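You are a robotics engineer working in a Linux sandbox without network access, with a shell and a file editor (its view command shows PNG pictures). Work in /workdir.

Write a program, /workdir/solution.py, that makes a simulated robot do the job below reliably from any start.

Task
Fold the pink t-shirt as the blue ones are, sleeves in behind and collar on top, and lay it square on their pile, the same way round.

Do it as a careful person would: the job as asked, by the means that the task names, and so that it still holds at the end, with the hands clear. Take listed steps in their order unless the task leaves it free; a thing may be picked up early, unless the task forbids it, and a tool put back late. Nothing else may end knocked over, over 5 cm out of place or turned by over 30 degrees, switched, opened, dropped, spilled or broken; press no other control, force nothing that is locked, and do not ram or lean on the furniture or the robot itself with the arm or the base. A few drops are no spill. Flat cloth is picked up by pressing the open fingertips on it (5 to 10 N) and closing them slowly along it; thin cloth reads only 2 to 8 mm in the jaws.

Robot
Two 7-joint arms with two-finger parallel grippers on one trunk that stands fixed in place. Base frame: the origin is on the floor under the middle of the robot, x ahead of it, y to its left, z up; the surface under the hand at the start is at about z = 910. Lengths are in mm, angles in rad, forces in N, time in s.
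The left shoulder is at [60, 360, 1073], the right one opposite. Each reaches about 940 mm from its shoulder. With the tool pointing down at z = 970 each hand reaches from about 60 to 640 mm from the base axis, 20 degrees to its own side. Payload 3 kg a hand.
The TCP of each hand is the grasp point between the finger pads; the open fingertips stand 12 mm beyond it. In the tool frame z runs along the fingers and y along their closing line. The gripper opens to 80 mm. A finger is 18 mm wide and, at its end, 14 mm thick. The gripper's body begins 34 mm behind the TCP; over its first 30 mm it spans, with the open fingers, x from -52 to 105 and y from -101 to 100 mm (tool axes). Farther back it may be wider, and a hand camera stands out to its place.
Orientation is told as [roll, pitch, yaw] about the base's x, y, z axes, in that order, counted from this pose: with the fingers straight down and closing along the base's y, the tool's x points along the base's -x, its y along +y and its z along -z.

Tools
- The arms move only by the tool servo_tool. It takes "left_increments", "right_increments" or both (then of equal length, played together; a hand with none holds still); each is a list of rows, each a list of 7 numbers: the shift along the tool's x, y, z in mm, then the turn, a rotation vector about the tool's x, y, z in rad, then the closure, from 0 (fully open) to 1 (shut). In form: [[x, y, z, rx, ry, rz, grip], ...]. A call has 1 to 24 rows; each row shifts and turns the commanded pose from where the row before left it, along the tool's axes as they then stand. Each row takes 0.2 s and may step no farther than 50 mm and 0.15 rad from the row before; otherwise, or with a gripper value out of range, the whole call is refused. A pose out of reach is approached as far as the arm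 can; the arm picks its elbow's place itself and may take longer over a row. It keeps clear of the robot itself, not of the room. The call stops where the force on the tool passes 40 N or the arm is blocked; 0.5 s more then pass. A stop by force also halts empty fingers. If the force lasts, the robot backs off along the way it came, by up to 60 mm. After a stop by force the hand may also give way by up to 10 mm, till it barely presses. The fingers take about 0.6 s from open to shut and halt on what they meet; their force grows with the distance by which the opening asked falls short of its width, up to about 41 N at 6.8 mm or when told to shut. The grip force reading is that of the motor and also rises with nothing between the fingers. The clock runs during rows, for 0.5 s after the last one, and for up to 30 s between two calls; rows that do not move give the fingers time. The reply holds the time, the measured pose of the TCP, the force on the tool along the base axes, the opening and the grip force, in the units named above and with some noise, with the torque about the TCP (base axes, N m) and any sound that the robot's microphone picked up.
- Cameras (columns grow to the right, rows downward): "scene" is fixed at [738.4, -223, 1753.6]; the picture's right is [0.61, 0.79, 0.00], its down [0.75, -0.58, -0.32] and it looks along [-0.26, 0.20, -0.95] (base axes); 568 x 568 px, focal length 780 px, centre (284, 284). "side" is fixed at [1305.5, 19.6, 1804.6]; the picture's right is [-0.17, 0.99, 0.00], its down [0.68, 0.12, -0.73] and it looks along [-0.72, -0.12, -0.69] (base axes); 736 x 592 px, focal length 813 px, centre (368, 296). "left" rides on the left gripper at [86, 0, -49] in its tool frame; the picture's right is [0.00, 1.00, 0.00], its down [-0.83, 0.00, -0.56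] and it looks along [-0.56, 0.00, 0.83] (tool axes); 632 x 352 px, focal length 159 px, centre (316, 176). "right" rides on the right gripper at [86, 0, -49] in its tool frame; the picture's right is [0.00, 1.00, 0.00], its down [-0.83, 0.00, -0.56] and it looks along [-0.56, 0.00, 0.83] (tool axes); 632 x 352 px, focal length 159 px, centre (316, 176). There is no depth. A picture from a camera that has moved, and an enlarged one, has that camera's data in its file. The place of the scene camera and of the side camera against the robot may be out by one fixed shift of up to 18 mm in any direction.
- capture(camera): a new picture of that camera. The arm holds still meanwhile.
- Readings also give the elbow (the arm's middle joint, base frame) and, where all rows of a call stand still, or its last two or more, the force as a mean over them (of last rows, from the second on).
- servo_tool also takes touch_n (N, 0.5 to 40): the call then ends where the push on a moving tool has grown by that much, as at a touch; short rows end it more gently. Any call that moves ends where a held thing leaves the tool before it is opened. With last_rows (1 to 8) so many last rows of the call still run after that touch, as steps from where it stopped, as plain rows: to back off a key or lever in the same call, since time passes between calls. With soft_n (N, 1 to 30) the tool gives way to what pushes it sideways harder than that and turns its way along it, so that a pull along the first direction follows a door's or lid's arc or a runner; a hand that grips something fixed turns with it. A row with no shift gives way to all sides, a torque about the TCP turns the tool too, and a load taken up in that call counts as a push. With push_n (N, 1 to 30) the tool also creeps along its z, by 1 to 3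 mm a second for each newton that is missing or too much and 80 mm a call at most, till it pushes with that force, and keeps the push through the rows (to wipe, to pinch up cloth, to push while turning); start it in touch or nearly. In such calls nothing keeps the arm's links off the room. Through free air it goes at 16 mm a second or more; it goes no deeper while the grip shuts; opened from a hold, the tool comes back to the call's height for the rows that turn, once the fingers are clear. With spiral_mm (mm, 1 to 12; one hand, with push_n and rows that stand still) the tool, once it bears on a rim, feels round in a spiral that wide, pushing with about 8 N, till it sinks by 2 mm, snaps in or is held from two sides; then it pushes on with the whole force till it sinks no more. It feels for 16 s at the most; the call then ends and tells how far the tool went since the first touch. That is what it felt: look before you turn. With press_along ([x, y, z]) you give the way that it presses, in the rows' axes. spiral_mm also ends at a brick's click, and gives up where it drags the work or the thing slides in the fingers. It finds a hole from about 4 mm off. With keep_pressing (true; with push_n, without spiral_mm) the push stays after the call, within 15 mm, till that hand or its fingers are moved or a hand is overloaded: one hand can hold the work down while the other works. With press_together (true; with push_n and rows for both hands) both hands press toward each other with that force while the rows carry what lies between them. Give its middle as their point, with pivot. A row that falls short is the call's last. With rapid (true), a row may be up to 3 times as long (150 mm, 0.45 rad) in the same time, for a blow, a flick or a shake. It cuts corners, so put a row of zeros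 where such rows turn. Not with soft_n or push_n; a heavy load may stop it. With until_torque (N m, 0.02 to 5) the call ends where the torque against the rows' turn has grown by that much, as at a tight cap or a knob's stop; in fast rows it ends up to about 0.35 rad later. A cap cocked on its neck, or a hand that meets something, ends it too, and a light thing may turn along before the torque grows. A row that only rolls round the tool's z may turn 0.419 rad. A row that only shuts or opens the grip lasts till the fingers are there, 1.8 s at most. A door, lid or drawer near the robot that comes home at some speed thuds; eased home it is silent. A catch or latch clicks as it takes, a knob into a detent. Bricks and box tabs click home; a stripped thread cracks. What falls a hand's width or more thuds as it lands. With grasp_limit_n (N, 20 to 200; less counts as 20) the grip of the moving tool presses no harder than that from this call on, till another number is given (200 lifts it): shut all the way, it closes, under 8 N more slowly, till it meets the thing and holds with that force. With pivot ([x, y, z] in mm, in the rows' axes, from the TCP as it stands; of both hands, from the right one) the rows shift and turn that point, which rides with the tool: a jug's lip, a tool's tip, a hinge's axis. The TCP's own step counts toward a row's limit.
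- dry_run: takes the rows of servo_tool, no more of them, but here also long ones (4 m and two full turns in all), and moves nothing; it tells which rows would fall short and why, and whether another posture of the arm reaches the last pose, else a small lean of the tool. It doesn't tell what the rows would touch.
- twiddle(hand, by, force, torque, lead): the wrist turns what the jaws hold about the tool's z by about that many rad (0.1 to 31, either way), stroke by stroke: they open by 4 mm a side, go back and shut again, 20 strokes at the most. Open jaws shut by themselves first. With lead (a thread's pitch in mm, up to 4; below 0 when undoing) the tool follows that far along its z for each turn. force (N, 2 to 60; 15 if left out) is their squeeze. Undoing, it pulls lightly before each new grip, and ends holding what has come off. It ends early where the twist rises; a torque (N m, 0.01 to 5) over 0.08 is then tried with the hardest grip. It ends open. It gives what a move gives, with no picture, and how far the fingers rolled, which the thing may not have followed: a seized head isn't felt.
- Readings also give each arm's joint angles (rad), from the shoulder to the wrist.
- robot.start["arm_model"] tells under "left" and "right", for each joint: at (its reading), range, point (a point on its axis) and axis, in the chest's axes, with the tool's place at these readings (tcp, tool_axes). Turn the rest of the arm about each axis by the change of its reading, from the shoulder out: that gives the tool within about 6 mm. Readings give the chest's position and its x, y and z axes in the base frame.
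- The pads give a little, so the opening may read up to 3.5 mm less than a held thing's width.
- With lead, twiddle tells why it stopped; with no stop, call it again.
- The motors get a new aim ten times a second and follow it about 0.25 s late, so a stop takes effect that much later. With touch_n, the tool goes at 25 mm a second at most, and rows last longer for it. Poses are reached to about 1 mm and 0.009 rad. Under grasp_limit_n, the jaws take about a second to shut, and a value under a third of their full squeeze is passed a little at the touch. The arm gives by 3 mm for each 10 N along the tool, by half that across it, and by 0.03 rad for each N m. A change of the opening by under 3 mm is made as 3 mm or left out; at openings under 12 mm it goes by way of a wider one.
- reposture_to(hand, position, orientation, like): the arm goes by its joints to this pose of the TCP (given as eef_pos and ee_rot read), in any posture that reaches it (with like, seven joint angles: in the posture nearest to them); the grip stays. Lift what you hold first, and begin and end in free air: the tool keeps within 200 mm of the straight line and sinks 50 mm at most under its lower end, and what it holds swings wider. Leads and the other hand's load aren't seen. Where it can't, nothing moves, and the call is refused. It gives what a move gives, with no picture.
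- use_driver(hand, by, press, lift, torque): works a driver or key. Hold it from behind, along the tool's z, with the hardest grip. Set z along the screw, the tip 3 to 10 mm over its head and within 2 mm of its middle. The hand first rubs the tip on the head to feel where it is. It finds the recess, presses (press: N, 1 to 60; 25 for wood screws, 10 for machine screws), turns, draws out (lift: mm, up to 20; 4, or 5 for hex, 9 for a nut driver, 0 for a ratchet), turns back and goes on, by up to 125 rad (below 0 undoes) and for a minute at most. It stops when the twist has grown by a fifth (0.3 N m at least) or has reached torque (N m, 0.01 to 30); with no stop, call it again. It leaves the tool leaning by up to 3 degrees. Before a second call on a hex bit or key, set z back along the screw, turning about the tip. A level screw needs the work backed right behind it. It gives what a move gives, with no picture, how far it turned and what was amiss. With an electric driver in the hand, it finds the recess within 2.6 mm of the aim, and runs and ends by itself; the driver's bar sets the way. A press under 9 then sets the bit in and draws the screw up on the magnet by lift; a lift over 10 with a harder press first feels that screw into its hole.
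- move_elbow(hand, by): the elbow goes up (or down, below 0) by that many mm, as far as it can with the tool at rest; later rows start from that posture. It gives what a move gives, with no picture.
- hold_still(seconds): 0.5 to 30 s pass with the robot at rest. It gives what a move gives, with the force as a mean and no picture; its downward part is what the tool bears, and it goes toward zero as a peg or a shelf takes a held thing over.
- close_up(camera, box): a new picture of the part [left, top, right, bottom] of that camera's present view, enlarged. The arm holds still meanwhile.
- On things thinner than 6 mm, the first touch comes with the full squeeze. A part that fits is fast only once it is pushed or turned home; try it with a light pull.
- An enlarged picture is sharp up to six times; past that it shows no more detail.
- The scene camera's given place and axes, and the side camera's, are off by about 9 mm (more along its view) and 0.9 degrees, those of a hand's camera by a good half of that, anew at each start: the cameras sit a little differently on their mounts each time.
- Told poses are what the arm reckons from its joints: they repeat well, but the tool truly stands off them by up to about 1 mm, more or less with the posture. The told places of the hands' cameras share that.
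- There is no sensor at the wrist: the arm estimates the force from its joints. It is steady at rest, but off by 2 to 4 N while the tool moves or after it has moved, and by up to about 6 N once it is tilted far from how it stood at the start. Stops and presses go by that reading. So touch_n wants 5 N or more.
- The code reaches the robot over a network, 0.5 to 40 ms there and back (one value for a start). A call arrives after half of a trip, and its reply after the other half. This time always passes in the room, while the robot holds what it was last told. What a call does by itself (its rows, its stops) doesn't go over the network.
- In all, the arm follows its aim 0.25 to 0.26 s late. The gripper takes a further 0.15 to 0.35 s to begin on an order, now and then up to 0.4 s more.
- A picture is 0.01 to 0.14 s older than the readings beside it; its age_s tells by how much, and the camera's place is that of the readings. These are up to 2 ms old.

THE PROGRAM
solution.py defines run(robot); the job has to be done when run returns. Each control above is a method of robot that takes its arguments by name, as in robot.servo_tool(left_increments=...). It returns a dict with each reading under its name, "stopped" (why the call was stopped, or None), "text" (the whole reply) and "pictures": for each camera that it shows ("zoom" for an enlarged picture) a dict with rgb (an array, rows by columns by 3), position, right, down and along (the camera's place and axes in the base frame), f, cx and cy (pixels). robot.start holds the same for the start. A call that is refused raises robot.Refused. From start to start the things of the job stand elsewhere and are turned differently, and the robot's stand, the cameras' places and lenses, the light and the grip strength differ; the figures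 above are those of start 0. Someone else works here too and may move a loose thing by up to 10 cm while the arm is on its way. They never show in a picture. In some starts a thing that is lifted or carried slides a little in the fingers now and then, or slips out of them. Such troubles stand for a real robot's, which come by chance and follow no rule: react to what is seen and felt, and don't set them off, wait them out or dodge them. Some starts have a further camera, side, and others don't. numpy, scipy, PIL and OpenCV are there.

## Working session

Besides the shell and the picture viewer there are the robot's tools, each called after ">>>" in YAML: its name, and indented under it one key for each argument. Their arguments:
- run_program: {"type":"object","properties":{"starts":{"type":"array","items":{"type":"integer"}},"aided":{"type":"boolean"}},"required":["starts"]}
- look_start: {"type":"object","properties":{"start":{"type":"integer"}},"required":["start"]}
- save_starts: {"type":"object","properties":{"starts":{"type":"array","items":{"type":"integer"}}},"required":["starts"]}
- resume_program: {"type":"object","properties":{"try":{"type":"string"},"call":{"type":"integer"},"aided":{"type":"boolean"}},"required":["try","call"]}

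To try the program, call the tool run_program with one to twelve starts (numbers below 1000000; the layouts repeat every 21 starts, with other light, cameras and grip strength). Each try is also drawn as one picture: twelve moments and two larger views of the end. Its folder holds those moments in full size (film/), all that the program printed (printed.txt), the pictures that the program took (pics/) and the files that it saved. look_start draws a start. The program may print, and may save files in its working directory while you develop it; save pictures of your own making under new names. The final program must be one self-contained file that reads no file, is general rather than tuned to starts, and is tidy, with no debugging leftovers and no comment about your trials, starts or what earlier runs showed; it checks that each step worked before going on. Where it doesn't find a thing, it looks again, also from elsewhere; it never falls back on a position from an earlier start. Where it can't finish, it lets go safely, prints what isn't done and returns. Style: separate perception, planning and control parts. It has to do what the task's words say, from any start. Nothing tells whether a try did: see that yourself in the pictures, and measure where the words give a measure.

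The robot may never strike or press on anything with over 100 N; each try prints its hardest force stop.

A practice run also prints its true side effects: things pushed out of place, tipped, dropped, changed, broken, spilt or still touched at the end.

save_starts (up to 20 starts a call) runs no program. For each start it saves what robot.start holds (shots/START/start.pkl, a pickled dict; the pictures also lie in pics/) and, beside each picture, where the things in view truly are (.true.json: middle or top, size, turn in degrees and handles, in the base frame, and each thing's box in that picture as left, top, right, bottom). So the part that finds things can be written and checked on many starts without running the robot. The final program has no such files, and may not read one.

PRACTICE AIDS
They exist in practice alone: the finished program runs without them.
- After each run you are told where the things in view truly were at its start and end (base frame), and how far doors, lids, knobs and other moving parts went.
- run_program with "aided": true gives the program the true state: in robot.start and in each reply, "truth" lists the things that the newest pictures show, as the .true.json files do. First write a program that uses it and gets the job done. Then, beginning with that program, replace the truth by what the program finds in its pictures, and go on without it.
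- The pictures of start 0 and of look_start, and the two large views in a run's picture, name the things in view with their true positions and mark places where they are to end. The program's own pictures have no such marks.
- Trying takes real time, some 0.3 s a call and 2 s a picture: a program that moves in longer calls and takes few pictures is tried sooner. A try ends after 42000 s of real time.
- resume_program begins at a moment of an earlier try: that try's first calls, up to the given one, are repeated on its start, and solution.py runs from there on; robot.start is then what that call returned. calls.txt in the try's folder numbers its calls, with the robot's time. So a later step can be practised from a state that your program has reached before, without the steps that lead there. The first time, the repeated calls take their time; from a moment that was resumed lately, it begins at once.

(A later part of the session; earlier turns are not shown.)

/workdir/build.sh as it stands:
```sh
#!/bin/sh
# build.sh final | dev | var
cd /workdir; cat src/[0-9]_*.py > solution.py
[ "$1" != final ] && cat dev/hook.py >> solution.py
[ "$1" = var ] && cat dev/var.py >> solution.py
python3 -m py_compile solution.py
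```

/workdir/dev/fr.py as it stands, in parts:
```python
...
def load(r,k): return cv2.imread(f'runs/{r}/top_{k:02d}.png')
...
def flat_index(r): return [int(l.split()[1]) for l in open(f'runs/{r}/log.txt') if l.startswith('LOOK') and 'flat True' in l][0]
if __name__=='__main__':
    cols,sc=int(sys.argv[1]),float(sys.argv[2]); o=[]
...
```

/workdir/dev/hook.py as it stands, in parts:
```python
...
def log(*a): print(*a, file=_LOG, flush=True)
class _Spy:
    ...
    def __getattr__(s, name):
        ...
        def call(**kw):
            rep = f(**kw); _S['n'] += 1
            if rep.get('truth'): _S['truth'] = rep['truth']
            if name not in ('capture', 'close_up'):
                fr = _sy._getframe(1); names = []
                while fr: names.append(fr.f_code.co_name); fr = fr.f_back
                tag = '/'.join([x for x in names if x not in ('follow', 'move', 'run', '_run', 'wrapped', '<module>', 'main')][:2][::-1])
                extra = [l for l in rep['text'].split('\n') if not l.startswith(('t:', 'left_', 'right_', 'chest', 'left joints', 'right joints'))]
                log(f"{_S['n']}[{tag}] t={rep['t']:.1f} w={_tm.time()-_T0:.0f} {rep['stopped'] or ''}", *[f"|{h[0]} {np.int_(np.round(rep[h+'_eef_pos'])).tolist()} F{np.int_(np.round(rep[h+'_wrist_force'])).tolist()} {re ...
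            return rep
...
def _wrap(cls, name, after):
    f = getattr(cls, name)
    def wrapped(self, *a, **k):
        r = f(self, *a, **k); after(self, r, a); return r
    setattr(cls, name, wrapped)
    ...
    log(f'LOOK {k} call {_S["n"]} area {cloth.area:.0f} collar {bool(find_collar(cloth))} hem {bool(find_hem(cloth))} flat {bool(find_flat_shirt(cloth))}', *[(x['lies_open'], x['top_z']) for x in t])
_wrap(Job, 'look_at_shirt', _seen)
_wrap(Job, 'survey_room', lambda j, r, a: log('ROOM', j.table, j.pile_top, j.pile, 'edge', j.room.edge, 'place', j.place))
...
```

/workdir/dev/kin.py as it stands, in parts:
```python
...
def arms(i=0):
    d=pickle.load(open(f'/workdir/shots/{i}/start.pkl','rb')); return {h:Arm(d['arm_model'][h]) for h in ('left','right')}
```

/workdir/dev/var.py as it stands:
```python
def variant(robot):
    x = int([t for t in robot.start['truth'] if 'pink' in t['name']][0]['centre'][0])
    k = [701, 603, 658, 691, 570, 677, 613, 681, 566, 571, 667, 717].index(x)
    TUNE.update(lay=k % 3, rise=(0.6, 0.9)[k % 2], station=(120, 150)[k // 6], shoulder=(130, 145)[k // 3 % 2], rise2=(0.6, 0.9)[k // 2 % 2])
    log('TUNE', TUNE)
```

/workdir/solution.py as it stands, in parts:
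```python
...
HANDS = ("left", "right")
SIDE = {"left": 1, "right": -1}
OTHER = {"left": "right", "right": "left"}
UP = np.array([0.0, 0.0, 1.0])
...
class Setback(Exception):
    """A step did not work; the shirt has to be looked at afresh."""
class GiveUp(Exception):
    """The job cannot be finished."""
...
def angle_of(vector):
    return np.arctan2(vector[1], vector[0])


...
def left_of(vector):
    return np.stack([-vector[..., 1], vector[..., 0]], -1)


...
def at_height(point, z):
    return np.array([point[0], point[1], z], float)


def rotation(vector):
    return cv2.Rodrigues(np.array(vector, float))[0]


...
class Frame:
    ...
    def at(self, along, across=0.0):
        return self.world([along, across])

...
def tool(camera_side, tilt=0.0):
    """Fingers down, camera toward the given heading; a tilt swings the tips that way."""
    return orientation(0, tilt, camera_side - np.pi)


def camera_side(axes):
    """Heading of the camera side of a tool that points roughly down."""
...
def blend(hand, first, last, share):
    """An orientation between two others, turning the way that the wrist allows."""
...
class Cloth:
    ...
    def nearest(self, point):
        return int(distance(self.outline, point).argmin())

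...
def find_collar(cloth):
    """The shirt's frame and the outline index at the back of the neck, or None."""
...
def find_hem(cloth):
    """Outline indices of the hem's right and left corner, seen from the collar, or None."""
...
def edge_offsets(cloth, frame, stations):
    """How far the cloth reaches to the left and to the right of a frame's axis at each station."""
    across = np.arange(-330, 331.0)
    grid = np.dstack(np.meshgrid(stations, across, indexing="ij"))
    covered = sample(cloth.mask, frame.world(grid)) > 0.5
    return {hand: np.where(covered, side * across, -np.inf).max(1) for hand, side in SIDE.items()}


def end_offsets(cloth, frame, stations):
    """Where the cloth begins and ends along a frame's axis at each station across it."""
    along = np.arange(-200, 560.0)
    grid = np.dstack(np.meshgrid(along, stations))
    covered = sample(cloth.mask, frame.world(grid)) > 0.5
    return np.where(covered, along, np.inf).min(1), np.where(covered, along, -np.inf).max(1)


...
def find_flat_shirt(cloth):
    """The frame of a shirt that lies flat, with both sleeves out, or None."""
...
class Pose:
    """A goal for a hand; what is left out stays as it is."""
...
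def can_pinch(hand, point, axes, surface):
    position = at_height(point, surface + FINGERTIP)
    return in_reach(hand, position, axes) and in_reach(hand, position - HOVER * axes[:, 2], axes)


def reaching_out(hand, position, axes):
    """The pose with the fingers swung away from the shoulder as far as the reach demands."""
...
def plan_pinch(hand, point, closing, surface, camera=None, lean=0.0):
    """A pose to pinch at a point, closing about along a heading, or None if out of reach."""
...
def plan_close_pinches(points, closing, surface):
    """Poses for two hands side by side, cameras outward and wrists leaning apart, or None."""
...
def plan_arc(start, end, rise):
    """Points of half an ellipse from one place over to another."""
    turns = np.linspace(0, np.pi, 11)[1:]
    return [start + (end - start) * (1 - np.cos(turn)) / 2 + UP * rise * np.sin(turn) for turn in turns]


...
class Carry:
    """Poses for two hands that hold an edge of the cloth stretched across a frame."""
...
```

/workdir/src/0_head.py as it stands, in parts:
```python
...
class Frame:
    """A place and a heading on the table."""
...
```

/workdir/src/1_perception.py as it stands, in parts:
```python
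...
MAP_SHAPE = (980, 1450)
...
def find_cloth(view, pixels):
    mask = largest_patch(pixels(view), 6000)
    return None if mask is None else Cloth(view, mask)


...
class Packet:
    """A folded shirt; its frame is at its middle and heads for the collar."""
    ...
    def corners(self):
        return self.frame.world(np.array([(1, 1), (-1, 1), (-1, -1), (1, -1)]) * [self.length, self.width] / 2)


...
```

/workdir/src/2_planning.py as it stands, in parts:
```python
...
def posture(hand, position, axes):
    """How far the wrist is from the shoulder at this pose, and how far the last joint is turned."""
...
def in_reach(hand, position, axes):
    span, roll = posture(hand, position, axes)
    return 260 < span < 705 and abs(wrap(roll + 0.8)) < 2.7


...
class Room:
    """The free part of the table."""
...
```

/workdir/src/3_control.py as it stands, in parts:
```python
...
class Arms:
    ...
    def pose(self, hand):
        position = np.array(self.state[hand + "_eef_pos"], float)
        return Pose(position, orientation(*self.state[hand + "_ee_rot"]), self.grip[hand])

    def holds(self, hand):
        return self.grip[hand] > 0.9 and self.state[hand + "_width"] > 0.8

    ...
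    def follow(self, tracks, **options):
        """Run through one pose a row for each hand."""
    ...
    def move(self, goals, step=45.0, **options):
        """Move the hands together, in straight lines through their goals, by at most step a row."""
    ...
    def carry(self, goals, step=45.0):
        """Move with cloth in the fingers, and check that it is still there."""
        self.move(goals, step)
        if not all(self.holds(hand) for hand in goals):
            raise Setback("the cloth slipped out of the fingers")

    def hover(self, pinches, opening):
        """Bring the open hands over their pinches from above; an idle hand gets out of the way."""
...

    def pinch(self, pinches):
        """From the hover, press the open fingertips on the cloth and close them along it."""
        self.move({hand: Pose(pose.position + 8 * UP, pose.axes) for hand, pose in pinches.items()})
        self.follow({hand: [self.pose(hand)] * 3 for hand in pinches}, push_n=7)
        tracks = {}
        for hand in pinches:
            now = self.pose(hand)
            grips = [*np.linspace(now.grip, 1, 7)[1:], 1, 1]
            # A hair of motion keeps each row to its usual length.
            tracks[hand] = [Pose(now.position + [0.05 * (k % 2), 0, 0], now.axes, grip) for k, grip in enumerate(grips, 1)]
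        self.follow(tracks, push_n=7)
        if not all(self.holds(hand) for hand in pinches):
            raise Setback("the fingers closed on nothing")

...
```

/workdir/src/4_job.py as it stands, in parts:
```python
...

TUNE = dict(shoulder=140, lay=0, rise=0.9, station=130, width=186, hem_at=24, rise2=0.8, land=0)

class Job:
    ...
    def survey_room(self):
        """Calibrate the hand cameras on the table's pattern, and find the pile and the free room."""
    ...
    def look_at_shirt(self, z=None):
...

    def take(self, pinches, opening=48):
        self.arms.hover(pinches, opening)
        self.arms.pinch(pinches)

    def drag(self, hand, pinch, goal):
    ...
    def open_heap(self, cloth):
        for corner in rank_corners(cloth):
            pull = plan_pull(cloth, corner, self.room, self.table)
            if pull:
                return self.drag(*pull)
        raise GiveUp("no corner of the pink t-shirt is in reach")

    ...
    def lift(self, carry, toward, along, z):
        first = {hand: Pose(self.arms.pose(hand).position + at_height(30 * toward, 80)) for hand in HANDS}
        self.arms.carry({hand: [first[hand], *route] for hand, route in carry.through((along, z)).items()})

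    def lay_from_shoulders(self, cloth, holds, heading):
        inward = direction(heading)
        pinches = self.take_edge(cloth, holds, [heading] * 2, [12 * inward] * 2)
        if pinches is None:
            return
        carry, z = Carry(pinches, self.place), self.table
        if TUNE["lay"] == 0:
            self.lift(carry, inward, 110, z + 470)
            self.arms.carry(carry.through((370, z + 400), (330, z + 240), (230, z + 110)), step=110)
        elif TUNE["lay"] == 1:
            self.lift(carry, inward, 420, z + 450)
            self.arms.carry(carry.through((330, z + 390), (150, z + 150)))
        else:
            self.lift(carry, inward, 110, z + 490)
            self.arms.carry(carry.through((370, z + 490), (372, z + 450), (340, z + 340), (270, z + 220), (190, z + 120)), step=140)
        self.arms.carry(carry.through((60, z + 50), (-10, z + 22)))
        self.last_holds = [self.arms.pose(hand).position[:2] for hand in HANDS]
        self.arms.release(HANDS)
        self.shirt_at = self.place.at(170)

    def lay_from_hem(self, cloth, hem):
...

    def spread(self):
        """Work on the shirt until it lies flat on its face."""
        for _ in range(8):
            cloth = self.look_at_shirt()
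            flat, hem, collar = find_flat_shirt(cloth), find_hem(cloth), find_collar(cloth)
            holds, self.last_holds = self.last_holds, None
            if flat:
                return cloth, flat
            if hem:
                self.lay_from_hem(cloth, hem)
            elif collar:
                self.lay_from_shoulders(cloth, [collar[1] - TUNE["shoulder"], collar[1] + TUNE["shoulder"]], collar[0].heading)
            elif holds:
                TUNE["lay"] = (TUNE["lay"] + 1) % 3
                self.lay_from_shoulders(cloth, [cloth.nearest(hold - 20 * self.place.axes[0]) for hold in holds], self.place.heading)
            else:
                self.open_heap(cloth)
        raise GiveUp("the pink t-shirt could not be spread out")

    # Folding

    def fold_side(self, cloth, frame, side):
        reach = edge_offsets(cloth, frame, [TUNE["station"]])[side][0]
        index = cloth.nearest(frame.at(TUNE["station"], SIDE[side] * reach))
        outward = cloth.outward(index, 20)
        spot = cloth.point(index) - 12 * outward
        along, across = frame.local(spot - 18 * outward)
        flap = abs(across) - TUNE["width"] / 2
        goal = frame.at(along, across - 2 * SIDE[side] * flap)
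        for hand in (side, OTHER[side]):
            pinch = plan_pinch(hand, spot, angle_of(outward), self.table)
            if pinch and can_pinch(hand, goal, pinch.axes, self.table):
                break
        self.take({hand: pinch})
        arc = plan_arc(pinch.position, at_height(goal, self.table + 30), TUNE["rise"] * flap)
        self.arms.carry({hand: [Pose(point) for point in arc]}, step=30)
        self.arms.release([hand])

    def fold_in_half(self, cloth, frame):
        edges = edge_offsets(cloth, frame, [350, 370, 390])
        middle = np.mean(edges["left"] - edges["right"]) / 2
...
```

View /workdir/tmp/a.png

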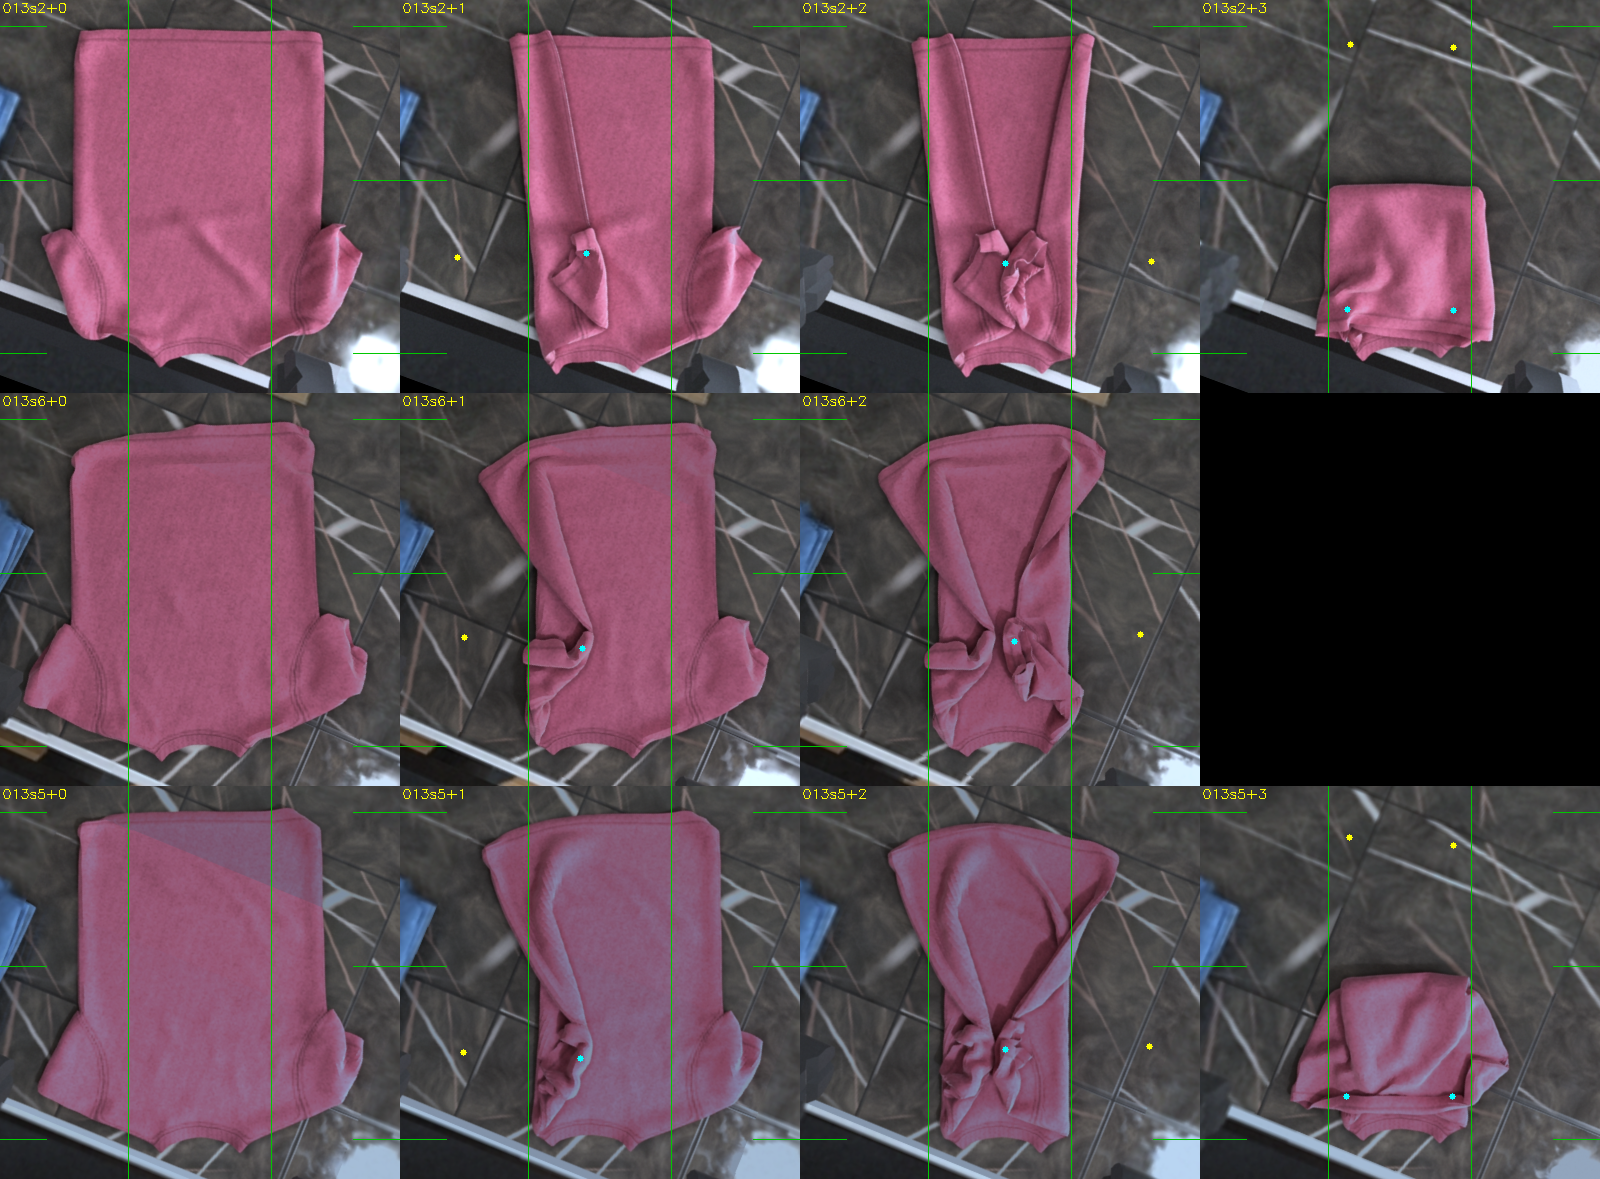

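```bash
cd /workdir && grep -c "flat True" runs/013_start*/log.txt | tr '\n' ' '; grep -H "LOOK" runs/013_start*/log.txt | grep "flat True" | cut -c1-120; python3 dev/fr.py 4 1.3 $(for s in 0 1 2 3 4 5 6 8 9 10 11 18; do grep -q "flat True" runs/013_start$s/log.txt && echo 013s$s:0; done)
```

```text
runs/013_start0/log.txt:0 runs/013_start1/log.txt:0 runs/013_start10/log.txt:1 runs/013_start11/log.txt:1 runs/013_start18/log.txt:1 runs/013_start2/log.txt:1 runs/013_start3/log.txt:1 runs/013_start4/log.txt:0 runs/013_start5/log.txt:1 runs/013_start6/log.txt:1 runs/013_start8/log.txt:1 runs/013_start9/log.txt:1 runs/013_start10/log.txt:LOOK 7 call 113 area 141201 collar True hem True flat True (0.92, 932.0)
runs/013_start11/log.txt:LOOK 5 call 74 area 142537 collar True hem True flat True (0.93, 939.0)
runs/013_start18/log.txt:LOOK 7 call 104 area 140059 collar True hem True flat True (0.94, 933.0)
runs/013_start2/log.txt:LOOK 6 call 88 area 142077 collar True hem True flat True (0.92, 938.0)
runs/013_start3/log.txt:LOOK 7 call 101 area 145953 collar True hem True flat True (0.95, 930.0)
runs/013_start5/log.txt:LOOK 4 call 60 area 141939 collar True hem True flat True (0.92, 937.0)
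runs/013_start6/log.txt:LOOK 5 call 70 area 140460 collar True hem True flat True (0.91, 937.0)
runs/013_start8/log.txt:LOOK 6 call 88 area 144074 collar True hem True flat True (0.94, 931.0)
runs/013_start9/log.txt:LOOK 7 call 105 area 141388 collar True hem True flat True (0.92, 936.0)
```

View /workdir/tmp/a.png

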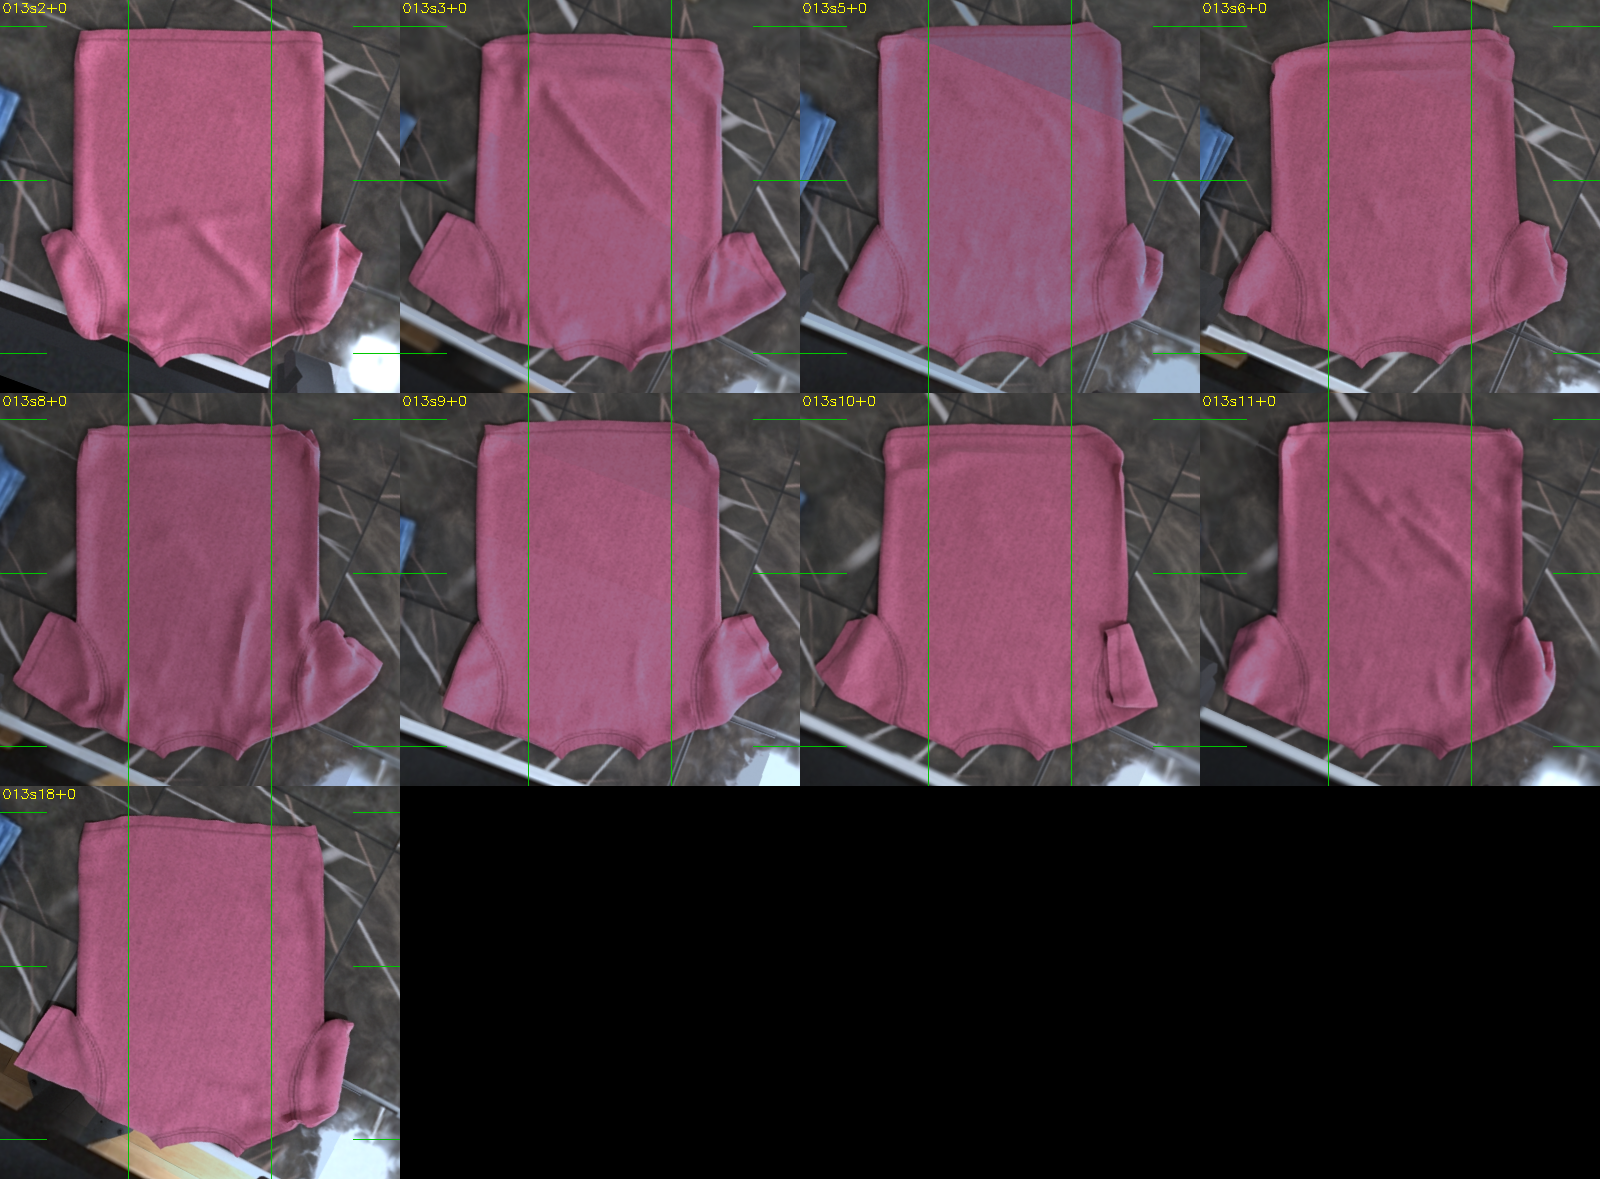

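```bash
cd /workdir && cp -r src tmp/src013 && python3 - <<'E'
import re
p='src/3_control.py'; s=open(p).read()
a=s.index('    def pinch(self'); 
s=s[:a]+'''    def pinch(self, pinches, drift=(0.0, 0.0), push=7):
        """From the hover, press the open fingertips on the cloth and close them while the hands drift."""
        self.move({hand: Pose(pose.position + 8 * UP, pose.axes) for hand, pose in pinches.items()})
        self.follow({hand: [self.pose(hand)] * 3 for hand in pinches}, push_n=push)
        tracks = {}
        for hand in pinches:
            now = self.pose(hand)
            shares = np.minimum(np.arange(1, 12) / 8, 1)
            # A hair of motion keeps each row to its usual length.
            tracks[hand] = [Pose(now.position + at_height(drift, 0) * max(0, min(1, (k - 1) / 8)) + 0.25 * (k % 2) * now.axes[:, 0],
                                 now.axes, now.grip + (1 - now.grip) * share) for k, share in enumerate(shares, 1)]
        self.follow(tracks, push_n=push)
        if not all(self.holds(hand) for hand in pinches):
            raise Setback("the fingers closed on nothing")

    def release(self, hands, sweep=(0.0, 0.0)):
        """Open the fingers, brush the edge that they held flat by the sweep, and rise."""
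        routes = {}
        for hand in hands:
            now = self.pose(hand)
            wobble = [Pose(now.position + 0.25 * k * now.axes[:, 0], grip=0.6) for k in (1, 0, 1, 0)]
            swept = now.position + at_height(sweep, 0.1 * np.linalg.norm(sweep))
            routes[hand] = wobble + [Pose((now.position + swept) / 2), Pose(swept), Pose(swept - 90 * now.axes[:, 2])]
        self.move(routes)
'''
open(p,'w').write(s)

p='src/4_job.py'; s=open(p).read()
s=s.replace('TUNE = dict(shoulder=140, lay=0, rise=0.9, station=130, width=186, hem_at=24, rise2=0.8, land=0)',
 "TUNE = dict(shoulder=135, body=385, anchored=1, sweep=40, rise=0.5, order='bs', half='B', carry='T1', roll=0.15, bite=45)")
s=s.replace('''    def take(self, pinches, opening=48):
        self.arms.hover(pinches, opening)
        self.arms.pinch(pinches)
''','''    def take(self, pinches, opening=48, drift=(0.0, 0.0), push=7):
        self.arms.hover(pinches, opening)
        self.arms.pinch(pinches, drift, push)

    def let_go(self):
        """Lay whatever is still held down on the work place, and open the hands."""
        holding = [hand for hand in HANDS if self.arms.holds(hand) and self.arms.pose(hand).position[2] > self.table + 70]
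        if holding:
            spots = {hand: self.place.at(130, 120 * SIDE[hand] * (len(holding) - 1)) for hand in holding}
            self.arms.move({hand: reaching_out(hand, at_height(spot, self.table + 60), self.arms.pose(hand).axes)
                            for hand, spot in spots.items()})
            self.shirt_at = self.place.at(150)
        closed = [hand for hand in HANDS if self.arms.grip[hand] > 0.7]
        if closed:
            self.arms.release(closed)
''')
a=s.index('        if TUNE["lay"] == 0:'); b=s.index('        self.last_holds = [self.arms')
s=s[:a]+'''        self.lift(carry, inward, 110, z + 490)
        self.arms.carry(carry.through((370, z + 490), (372, z + 450), (340, z + 340), (270, z + 220), (190, z + 120)), step=140)
        self.arms.carry(carry.through((75, z + 50), (15, z + 22)))
'''+s[b:]
s=s.replace('''        carry, z = Carry(pinches, self.place), self.table
        self.lift(carry, inward, 270''','''        carry, z = Carry(pinches, self.place, 286), self.table
        self.lift(carry, inward, 270''')
a=s.index('    def spread(self)')
s=s[:a]+'''    def spread(self):
        """Work on the shirt until it lies flat on its face."""
        for _ in range(8):
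            cloth = self.look_at_shirt()
            flat, hem, collar = find_flat_shirt(cloth), find_hem(cloth), find_collar(cloth)
            holds, self.last_holds = self.last_holds, None
            if flat:
                return cloth, flat
            try:
                if hem:
                    self.lay_from_hem(cloth, hem)
                elif collar:
                    self.lay_from_shoulders(cloth, [collar[1] - TUNE["shoulder"], collar[1] + TUNE["shoulder"]], collar[0].heading)
                elif holds:
                    self.lay_from_shoulders(cloth, [cloth.nearest(hold - 20 * self.place.axes[0]) for hold in holds], self.place.heading)
                else:
                    self.open_heap(cloth)
            except Setback:
                self.let_go()
        raise GiveUp("the pink t-shirt could not be spread out")

    # Folding

    def flip_edge(self, frame, side, edge, half_width, bite=36):
        """Pinch the cloth's side at a point of its outline and turn it over a line along the shirt."""
        outward = SIDE[side] * frame.axes[1]
        opening = bite + 8
        spot, anchor = edge - (bite - opening / 2) * outward, edge - bite * outward
        flap = SIDE[side] * frame.local(anchor)[1] - half_width - 4
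        goal = anchor - (2 * flap - 4) * outward
        for hand in (side, OTHER[side]):
            pinch = plan_pinch(hand, spot, angle_of(outward), self.table)
            if pinch and can_pinch(hand, goal, pinch.axes, self.table):
                break
        else:
            raise GiveUp("side out of reach")
        self.take({hand: pinch}, opening, -TUNE["anchored"] * (opening / 2 - 2) * outward)
        arc = plan_arc(self.arms.pose(hand).position, at_height(goal, self.table + 30), max(TUNE["rise"] * flap, 22))
        self.arms.carry({hand: [Pose(point) for point in arc]}, step=30)
        self.arms.release([hand], -TUNE["sweep"] * outward)

    def fold_body(self, cloth, frame, side):
        reach = edge_offsets(cloth, frame, [TUNE["body"]])[side][0]
        if reach > 125:
            self.flip_edge(frame, side, frame.at(TUNE["body"], SIDE[side] * reach), 88)

    def fold_sleeve(self, cloth, frame, side):
        local = frame.local(cloth.outline) * [1, SIDE[side]]
        tip = np.where(local[:, 0] < 190, local @ [-0.35, 1], -np.inf).argmax()
        along = local[tip, 0] + 8
        self.flip_edge(frame, side, frame.at(along, SIDE[side] * local[tip, 1]), 96)

    def pinch_end(self, cloth, frame, end, bite, hands=HANDS, roll=0.0, push=7):
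        """Pinch the collar end (0) or the far end (1) of the cloth; gives the pinches and where along the frame they hold."""
        outward = (2 * end - 1) * frame.axes[0]
        ends = end_offsets(cloth, frame, [0.0])
        stations = np.array([ends[0][0] + 50, ends[0][0] + 70] if end == 0 else [ends[1][0] - 50, ends[1][0] - 30])
        edges = edge_offsets(cloth, frame, stations)
        middle = np.clip(np.mean(edges["left"] - edges["right"]) / 2, -10, 10)
        across = [middle + 68, middle - 68] if len(hands) == 2 else [middle]
        rims = end_offsets(cloth, frame, across)[end]
        opening = min(bite + 10, 80)
        spots = {hand: frame.at(rim, u) - (bite - opening / 2) * outward for hand, rim, u in zip(hands, rims, across)}
        if len(hands) == 2:
            pinches = plan_close_pinches(spots, frame.heading, self.table)
        else:
            pinches = {hands[0]: plan_pinch(hands[0], spots[hands[0]], frame.heading, self.table, camera=frame.heading + np.pi / 2)}
        if pinches is None or None in pinches.values():
            raise GiveUp("end out of reach")
        hinge = at_height(left_of(outward), 0)
        rolled = {hand: Pose(pose.position + (6 * UP if roll else 0), rotation(hinge * roll) @ pose.axes) for hand, pose in pinches.items()}
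        self.take(rolled, opening, -(opening / 2 - 3) * outward, push)
        return pinches, rims.mean() - (2 * end - 1) * bite, rims.mean()

    def fold_in_half(self, cloth, frame):
        end = 1 if TUNE["half"] == "B" else 0
        hem = end_offsets(cloth, frame, [-50, 0, 50])[1].mean()
        pinches, anchor, rim = self.pinch_end(cloth, frame, end, 38)
        along = 18 + 38 + 6 if end else hem - 38 - 6 + 0
        goals = Carry(pinches, frame).through((along, self.table + 40))
        routes = {}
        for hand, pinch in pinches.items():
            arc = plan_arc(self.arms.pose(hand).position, goals[hand][0].position, 125)
            routes[hand] = [reaching_out(hand, point, blend(hand, pinch.axes, goals[hand][0].axes, k / len(arc))) for k, point in enumerate(arc, 1)]
        self.arms.carry(routes, step=35)
        self.arms.release(HANDS, (1 - 2 * end) * TUNE["sweep"] * frame.axes[0])
        self.shirt_at = frame.at(110 if end else 320)

    def put_on_pile(self, cloth, frame):
        kind = TUNE["carry"]
        hands = ("left",) if kind.endswith("s") else HANDS
        by_collar = kind.startswith("T1")
        end = int(by_collar == (TUNE["half"] == "A"))
        length = np.ptp(frame.local(cloth.outline)[:, 0])
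        pinches, anchor, rim = self.pinch_end(cloth, frame, end, TUNE["bite"], hands, TUNE["roll"], 9)
        snap(self)
        ends = frame.local(cloth.outline)[:, 0]
        other = ends.min() if end else ends.max()
        hang = abs(other - anchor)
        way = np.sign(other - anchor)
        if len(hands) == 2:
            def through(place, *stations):
                return Carry(pinches, place).through(*stations)
        else:
            def through(place, *stations):
                axes = tool(camera_side(pinches["left"].axes) + place.heading - frame.heading)
                return {"left": [reaching_out("left", at_height(place.at(along), z), axes) for along, z in stations]}
        self.arms.carry(through(frame, (anchor + way * 25, self.table + 90)), step=30)
        snap(self)
        self.arms.carry(through(frame, (anchor + way * 0.7 * hang, self.table + hang + 10), (anchor + way * 0.8 * hang, self.pile_top + hang + 60)), step=30)
        snap(self)
        target, z = self.pile.frame, self.pile_top
        way = 1 if by_collar else -1
        first = -way * (length / 2 + 12)
        self.arms.carry(through(target, (first, z + hang + 60)), step=25)
        self.arms.robot.hold_still(seconds=1.0)
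        snap(self)
        turns = np.linspace(0, np.pi / 2, 7)
        self.arms.carry(through(target, *[(first + way * (hang + 6) * np.sin(t), z + 36 + (hang - 15) * np.cos(t)) for t in turns]), step=25)
        snap(self)
        self.arms.release(hands, way * TUNE["sweep"] * target.axes[0])
        self.shirt_at = target.origin

    def run(self):
        self.survey_room()
        cloth, frame = self.spread()
        for step in TUNE["order"]:
            for side in HANDS:
                try:
                    (self.fold_body if step == "b" else self.fold_sleeve)(cloth, frame, side)
                except Setback:
                    self.let_go()
            cloth = self.look_at_shirt()
        self.fold_in_half(cloth, frame)
        cloth = self.look_at_shirt(self.table + 12)
        self.put_on_pile(cloth, frame)
        self.look_at_shirt(self.pile_top + 12)
        snap(self)


def run(robot):
    try:
        Job(robot).run()
    except (GiveUp, Setback) as reason:
        print("Not done:", reason)
'''
open(p,'w').write(s)

p='dev/hook.py'; s=open(p).read()
s=s.replace("_wrap(Job, 'look_at_shirt', _seen)","""def snap(job):
    _S['s'] = _S.get('s', 0) + 1
    for cam in ('left', 'right', 'side' if 'side' in job.arms.robot.start['pictures'] else 'scene'):
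        cv2.imwrite(f"snap{_S['s']}_{cam[0]}.png", job.arms.robot.capture(camera=cam)['pictures'][cam]['rgb'][..., ::-1])
_wrap(Job, 'look_at_shirt', _seen)""")
open(p,'w').write(s)
open('dev/var.py','w').write('''def variant(robot):
    x = int([t for t in robot.start['truth'] if 'pink' in t['name']][0]['centre'][0])
    k = [701, 603, 658, 691, 570, 677, 613, 681, 566, 571, 667, 717].index(x)
    V = [dict(body=385, half='B', carry='T1', roll=0.15),
         dict(body=385, half='A', carry='T5', roll=0, sweep=0),
         dict(body=320, half='B', carry='T1s', roll=0.1),
         dict(body=320, half='A', carry='T5s', roll=0, anchored=0),
         dict(body=260, half='B', carry='T5', roll=0),
         dict(body=385, half='B', carry='T1', roll=0.25, anchored=0, bite=55),
         dict(body=385, order='sb', rise=0.35, half='B', carry='T1s', roll=0.2),
         dict(body=350, half='A', carry='T1', roll=0.15, rise=0.35),
         dict(body=350, half='B', carry='T1', roll=0.15, rise=0.7, bite=36),
         dict(body=400, half='B', carry='T5s', roll=0),
         dict(body=350, half='A', carry='T1s', roll=0.15, sweep=0),
         dict(body=385, order='sb', rise=0.5, half='A', carry='T5', roll=0.1)]
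    TUNE.update(V[k])
    log('TUNE', TUNE)
''')
E
./build.sh var && python3 - <<'E'
import numpy as np
exec(open('/workdir/solution.py').read().split('# ---- development hook')[0])
# which finger is lower for a positive roll?
outward=np.array([-1.,0]); hinge=at_height(left_of(outward),0)
R=rotation(hinge*0.15)@tool(np.pi/2)
for s in (1,-1):
    p=R@np.array([0,30*s,12.]); print(p.round(1))
E
python3 - <<'E'
import json,glob
for s in range(21):
    for f in glob.glob(f'/workdir/shots/{s}/pics/*scene*.true.json'):
        t=json.load(open(f)); t=t if isinstance(t,list) else t.get('things',t)
        print(s,[(x['centre'],x.get('yaw')) for x in t if 'blue' in x['name']][:1],[x['centre'] for x in t if 'pink' in x['name']])
E
```

```text
[31.5  0.  -7.4]
[-27.9  -0.  -16.3]
0 [([497.0, 97.0, 941.0], -83.0)] [[701.0, -168.0, 944.0]]
1 [([429.0, 201.0, 941.0], -96.0)] [[603.0, -62.0, 944.0]]
2 [([424.0, 166.0, 941.0], -88.0)] [[658.0, -101.0, 944.0]]
3 [([461.0, 197.0, 941.0], -88.0)] [[691.0, -59.0, 944.0]]
4 [([501.0, 103.0, 941.0], -87.0)] [[570.0, -149.0, 944.0]]
5 [([435.0, 192.0, 941.0], -87.0)] [[677.0, -55.0, 944.0]]
6 [([480.0, 158.0, 941.0], -88.0)] [[613.0, -85.0, 944.0]]
7 [([471.0, 148.0, 941.0], -85.0)] [[701.0, -110.0, 944.0]]
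8 [([542.0, 153.0, 941.0], -92.0)] [[681.0, -118.0, 944.0]]
9 [([426.0, 185.0, 941.0], -82.0)] [[566.0, -47.0, 944.0]]
10 [([457.0, 302.0, 941.0], -93.0)] [[571.0, 45.0, 944.0]]
11 [([407.0, 303.0, 941.0], -89.0)] [[667.0, 33.0, 944.0]]
12 [([468.0, 181.0, 941.0], -89.0)] [[700.0, -55.0, 944.0]]
13 [([516.0, 101.0, 941.0], -83.0)] [[621.0, -148.0, 944.0]]
14 [([418.0, 215.0, 941.0], -89.0)] [[678.0, -72.0, 944.0]]
15 [([454.0, 205.0, 941.0], -85.0)] [[668.0, -75.0, 944.0]]
16 [([464.0, 305.0, 941.0], -91.0)] [[662.0, 26.0, 944.0]]
17 [([458.0, 255.0, 941.0], -92.0)] [[610.0, -28.0, 944.0]]
18 [([536.0, 206.0, 941.0], -87.0)] [[717.0, -72.0, 944.0]]
19 [([458.0, 195.0, 941.0], -88.0)] [[626.0, -71.0, 944.0]]
```

```bash
cd /workdir && cat > dev/mock.py <<'E'
"""Kinematic stand-in: replays stored top views to catch coding errors. mock.py RUN look,look,... [TUNE overrides]"""
import sys,pickle,os,re
src=''.join(open(f'/workdir/src/{n}').read() for n in sorted(os.listdir('/workdir/src')) if n[0].isdigit())
exec(src)
def snap(job): pass
def log(*a): pass
class Fake:
    class Refused(Exception): pass
    def __init__(s):
        s.P={'left':np.array([430.,340,1250]),'right':np.array([430.,-520,1250])}; s.R={h:tool(SIDE[h]*np.pi/2) for h in HANDS}; s.w={h:80. for h in HANDS}; s.start=s.state(); s.rows=0; s.bad=set()
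    def state(s):
        d={'stopped':None,'text':'','t':0}
        for h in HANDS:
            d[h+'_eef_pos']=s.P[h].copy(); d[h+'_ee_rot']=Rotation.from_matrix(s.R[h]@np.diag([-1.,1,-1])).as_euler('xyz'); d[h+'_width']=s.w[h]; d[h+'_wrist_force']=np.zeros(3)
        return d
    def hold_still(s,seconds): return s.state()
    def servo_tool(s,left_increments=None,right_increments=None,rapid=False,**k):
        assert not(left_increments and right_increments) or len(left_increments)==len(right_increments)
        for h,rows in(('left',left_increments),('right',right_increments)):
            for r in rows or []:
                assert len(rows)<=24 and np.linalg.norm(r[:3])<=50*(3 if rapid else 1) and np.linalg.norm(r[3:6])<=.15*(3 if rapid else 1) and 0<=r[6]<=1,r
                s.P[h]=s.P[h]+s.R[h]@r[:3]; s.R[h]=s.R[h]@rotation(r[3:6]); s.w[h]=max(3,80*(1-r[6]))
                if not in_reach(h,s.P[h],s.R[h]): s.bad.add((h,tuple(np.int_(s.P[h]/50)*50),int(posture(h,s.P[h],s.R[h])[0])))
            if rows and 'push_n' in k: s.P[h][2]=926
        s.rows+=len(left_increments or right_increments)
        if VERBOSE: print(sys._getframe(3).f_code.co_name,sys._getframe(4).f_code.co_name,*[f'{h[0]} {np.int_(s.P[h])} z{s.R[h][:,2].round(2)}' for h in HANDS])
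        return s.state()
VERBOSE=os.environ.get('V')
def setup(run,looks):
    job=Job(Fake()); d=pickle.load(open(f'/workdir/runs/{run}/top_{looks[0]:02d}.pkl','rb')); it=iter(looks)
    def survey():
        job.table,job.pile_top=d['table'],d['top']; job.pile=Packet(Frame(*d['pile'][:2]),*d['pile'][2:]); job.place=Frame(*d['place'])
        job.room=Room(Frame(np.array([job.pile.corners()[:,0].min()-10,0]),0.),job.pile,np.zeros(MAP_SHAPE,bool))
    job.survey_room=survey; job.look_at_pile=lambda:None
    job.look_at_shirt=lambda z=None:find_cloth(cv2.imread(f'/workdir/runs/{run}/top_{next(it):02d}.png')[...,::-1].astype('f4'),pink_pixels)
    return job
if __name__=='__main__':
    for o in sys.argv[3:] or ['']:
        if o: TUNE.update(eval(f'dict({o})'))
        job=setup(sys.argv[1],list(map(int,sys.argv[2].split(','))))
        try: job.run()
        except (GiveUp,StopIteration) as e: print('ended',repr(e))
        print(o,'rows',job.arms.robot.rows,'out of reach',sorted(job.arms.robot.bad)[:4])
E
python3 dev/mock.py 013_start2 1,2,3,4,6,6,8,9,10 "half='B',carry='T1'" "carry='T1s'" "carry='T5'" "carry='T5s'" "half='A'" "carry='T1'" ; V=1 python3 dev/mock.py 013_start2 6,6,8,9,10 "half='B',carry='T1'" | tail -22
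```

```text
ended GiveUp('end out of reach')
half='B',carry='T1' rows 418 out of reach [('right', (np.int64(300), np.int64(-300), np.int64(950)), 211), ('right', (np.int64(300), np.int64(-300), np.int64(950)), 228), ('right', (np.int64(300), np.int64(-300), np.int64(950)), 235), ('right', (np.int64(350), np.int64(-300), np.int64(900)), 245)]
carry='T1s' rows 488 out of reach [('right', (np.int64(300), np.int64(-300), np.int64(950)), 211), ('right', (np.int64(300), np.int64(-300), np.int64(950)), 228), ('right', (np.int64(300), np.int64(-300), np.int64(950)), 235), ('right', (np.int64(350), np.int64(-300), np.int64(900)), 245)]
carry='T5' rows 491 out of reach [('left', (np.int64(300), np.int64(200), np.int64(950)), 221), ('left', (np.int64(300), np.int64(200), np.int64(950)), 237), ('left', (np.int64(300), np.int64(200), np.int64(1000)), 245), ('left', (np.int64(350), np.int64(200), np.int64(950)), 252)]
carry='T5s' rows 493 out of reach [('right', (np.int64(300), np.int64(-300), np.int64(950)), 211), ('right', (np.int64(300), np.int64(-300), np.int64(950)), 228), ('right', (np.int64(300), np.int64(-300), np.int64(950)), 235), ('right', (np.int64(350), np.int64(-300), np.int64(900)), 245)]
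ended GiveUp('end out of reach')
half='A' rows 368 out of reach [('right', (np.int64(350), np.int64(-300), np.int64(900)), 256), ('right', (np.int64(600), np.int64(0), np.int64(900)), 574), ('right', (np.int64(600), np.int64(0), np.int64(900)), 577), ('right', (np.int64(600), np.int64(0), np.int64(950)), 581)]
ended GiveUp('end out of reach')
carry='T1' rows 368 out of reach [('right', (np.int64(350), np.int64(-300), np.int64(900)), 256), ('right', (np.int64(600), np.int64(0), np.int64(900)), 574), ('right', (np.int64(600), np.int64(0), np.int64(900)), 577), ('right', (np.int64(600), np.int64(0), np.int64(950)), 581)]
carry flip_edge l [ 430  340 1250] z[ 0. -0. -1.] r [ 669 -185  939] z[-0. -0. -1.]
release flip_edge l [ 430  340 1250] z[ 0. -0. -1.] r [ 655 -147 1033] z[-0. -0. -1.]
hover take l [ 282  -89 1001] z[-0. -0. -1.] r [ 430 -520 1250] z[-0. -0. -1.]
pinch take l [282 -89 929] z[-0. -0. -1.] r [ 430 -520 1250] z[-0. -0. -1.]
take flip_edge l [282 -89 926] z[-0. -0. -1.] r [ 430 -520 1250] z[-0. -0. -1.]
take flip_edge l [ 289 -108  926] z[-0. -0. -1.] r [ 430 -520 1250] z[-0. -0. -1.]
carry flip_edge l [ 313 -175  939] z[-0. -0. -1.] r [ 430 -520 1250] z[-0. -0. -1.]
release flip_edge l [ 327 -213 1033] z[-0. -0. -1.] r [ 430 -520 1250] z[-0. -0. -1.]
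hover take l [ 430  340 1250] z[-0. -0. -1.] r [ 479 -395 1001] z[-0. -0. -1.]
pinch take l [ 430  340 1250] z[-0. -0. -1.] r [ 479 -395  929] z[-0. -0. -1.]
take flip_edge l [ 430  340 1250] z[-0. -0. -1.] r [ 479 -395  926] z[-0. -0. -1.]
take flip_edge l [ 430  340 1250] z[-0. -0. -1.] r [ 472 -376  926] z[-0. -0. -1.]
carry flip_edge l [ 430  340 1250] z[-0. -0. -1.] r [ 422 -239  939] z[-0. -0. -1.]
release flip_edge l [ 430  340 1250] z[-0. -0. -1.] r [ 408 -202 1033] z[-0. -0. -1.]
hover take l [ 640  -53 1000] z[ 0.02 -0.06 -1.  ] r [ 686 -194 1000] z[-0.03  0.08 -1.  ]
pinch take l [641 -58 929] z[ 0.02 -0.06 -1.  ] r [ 683 -187  929] z[-0.03  0.08 -1.  ]
take pinch_end l [641 -58 926] z[ 0.02 -0.06 -1.  ] r [ 683 -187  926] z[-0.03  0.08 -1.  ]
take pinch_end l [621 -65 926] z[ 0.02 -0.06 -1.  ] r [ 664 -194  926] z[-0.03  0.08 -1.  ]
carry fold_in_half l [ 320 -172  949] z[ 0.05 -0.11 -0.99] r [ 367 -300  949] z[-0.05  0.11 -0.99]
release fold_in_half l [ 278 -176 1042] z[ 0.05 -0.11 -0.99] r [ 333 -323 1042] z[-0.05  0.11 -0.99]
ended GiveUp('end out of reach')
half='B',carry='T1' rows 217 out of reach [('right', (np.int64(300), np.int64(-300), np.int64(950)), 211), ('right', (np.int64(300), np.int64(-300), np.int64(950)), 228), ('right', (np.int64(300), np.int64(-300), np.int64(950)), 235), ('right', (np.int64(350), np.int64(-300), np.int64(900)), 245)]
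```

```bash
cd /workdir && sed -i 's/return 260 < span < 705/return 215 < span < 705/' src/2_planning.py && python3 dev/mock.py 013_start5 4,4,6,7,8 "half='B',carry='T1'" "carry='T1s'" "carry='T5'" "carry='T5s'" "half='A'" "carry='T1'" | cut -c1-300; V=1 python3 dev/mock.py 013_start5 4,4,6,7,8 "half='B',carry='T1'" | tail -12; ./build.sh var
```

```text
take pinch_end l [651  -3 926] z[ 0.02 -0.06 -1.  ] r [ 693 -134  926] z[-0.03  0.08 -1.  ]
carry fold_in_half l [ 362 -118  950] z[ 0.05 -0.11 -0.99] r [ 414 -245  950] z[-0.05  0.11 -0.99]
release fold_in_half l [ 320 -124 1043] z[ 0.05 -0.11 -0.99] r [ 382 -269 1043] z[-0.05  0.11 -0.99]
hover take l [ 338 -113 1007] z[ 0.16  0.   -0.99] r [ 362 -262 1007] z[ 0.1   0.14 -0.98]
pinch take l [ 351 -113  936] z[ 0.16  0.   -0.99] r [ 371 -251  936] z[ 0.1   0.14 -0.98]
take pinch_end l [ 351 -113  926] z[ 0.16  0.   -0.99] r [ 371 -251  926] z[ 0.1   0.14 -0.98]
take pinch_end l [ 373 -103  926] z[ 0.16  0.   -0.99] r [ 394 -242  926] z[ 0.1   0.14 -0.98]
carry put_on_pile l [ 387 -106 1000] z[ 0.07 -0.1  -0.99] r [ 440 -236 1000] z[-0.07  0.1  -0.99]
carry put_on_pile l [ 478  -69 1160] z[ 0.07 -0.1  -0.99] r [ 531 -199 1160] z[-0.07  0.1  -0.99]
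carry put_on_pile l [ 308  256 1160] z[ 0.04 -0.11 -0.99] r [ 317  116 1160] z[-0.04  0.11 -0.99]
carry put_on_pile l [469 265 981] z[ 0.04 -0.11 -0.99] r [478 125 981] z[-0.04  0.11 -0.99]
release put_on_pile l [ 506  278 1074] z[ 0.04 -0.11 -0.99] r [ 521  117 1074] z[-0.04  0.11 -0.99]
[ WARN:0@1.101] global loadsave.cpp:275 findDecoder imread_('/workdir/runs/013_start5/top_08.png'): can't open/read file: check file path/integrity
Traceback (most recent call last):
  File "/workdir/dev/mock.py", line 41, in <module>
    try: job.run()
         ~~~~~~~^^
  File "<string>", line 1105, in run
  File "/workdir/dev/mock.py", line 35, in <lambda>
    job.look_at_shirt=lambda z=None:find_cloth(cv2.imread(f'/workdir/runs/{run}/top_{next(it):02d}.png')[...,::-1].astype('f4'),pink_pixels)
                                               ~~~~~~~~~~~~~~~~~~~~~~~~~~~~~~~~~~~~~~~~~~~~~~~~~~~~~~~~~^^^^^^^^^^
TypeError: 'NoneType' object is not subscriptable
[ WARN:0@1.079] global loadsave.cpp:275 findDecoder imread_('/workdir/runs/013_start5/top_08.png'): can't open/read file: check file path/integrity
Traceback (most recent call last):
  File "/workdir/dev/mock.py", line 41, in <module>
    try: job.run()
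         ~~~~~~~^^
  File "<string>", line 1105, in run
  File "/workdir/dev/mock.py", line 35, in <lambda>
    job.look_at_shirt=lambda z=None:find_cloth(cv2.imread(f'/workdir/runs/{run}/top_{next(it):02d}.png')[...,::-1].astype('f4'),pink_pixels)
                                               ~~~~~~~~~~~~~~~~~~~~~~~~~~~~~~~~~~~~~~~~~~~~~~~~~~~~~~~~~^^^^^^^^^^
TypeError: 'NoneType' object is not subscriptable
```

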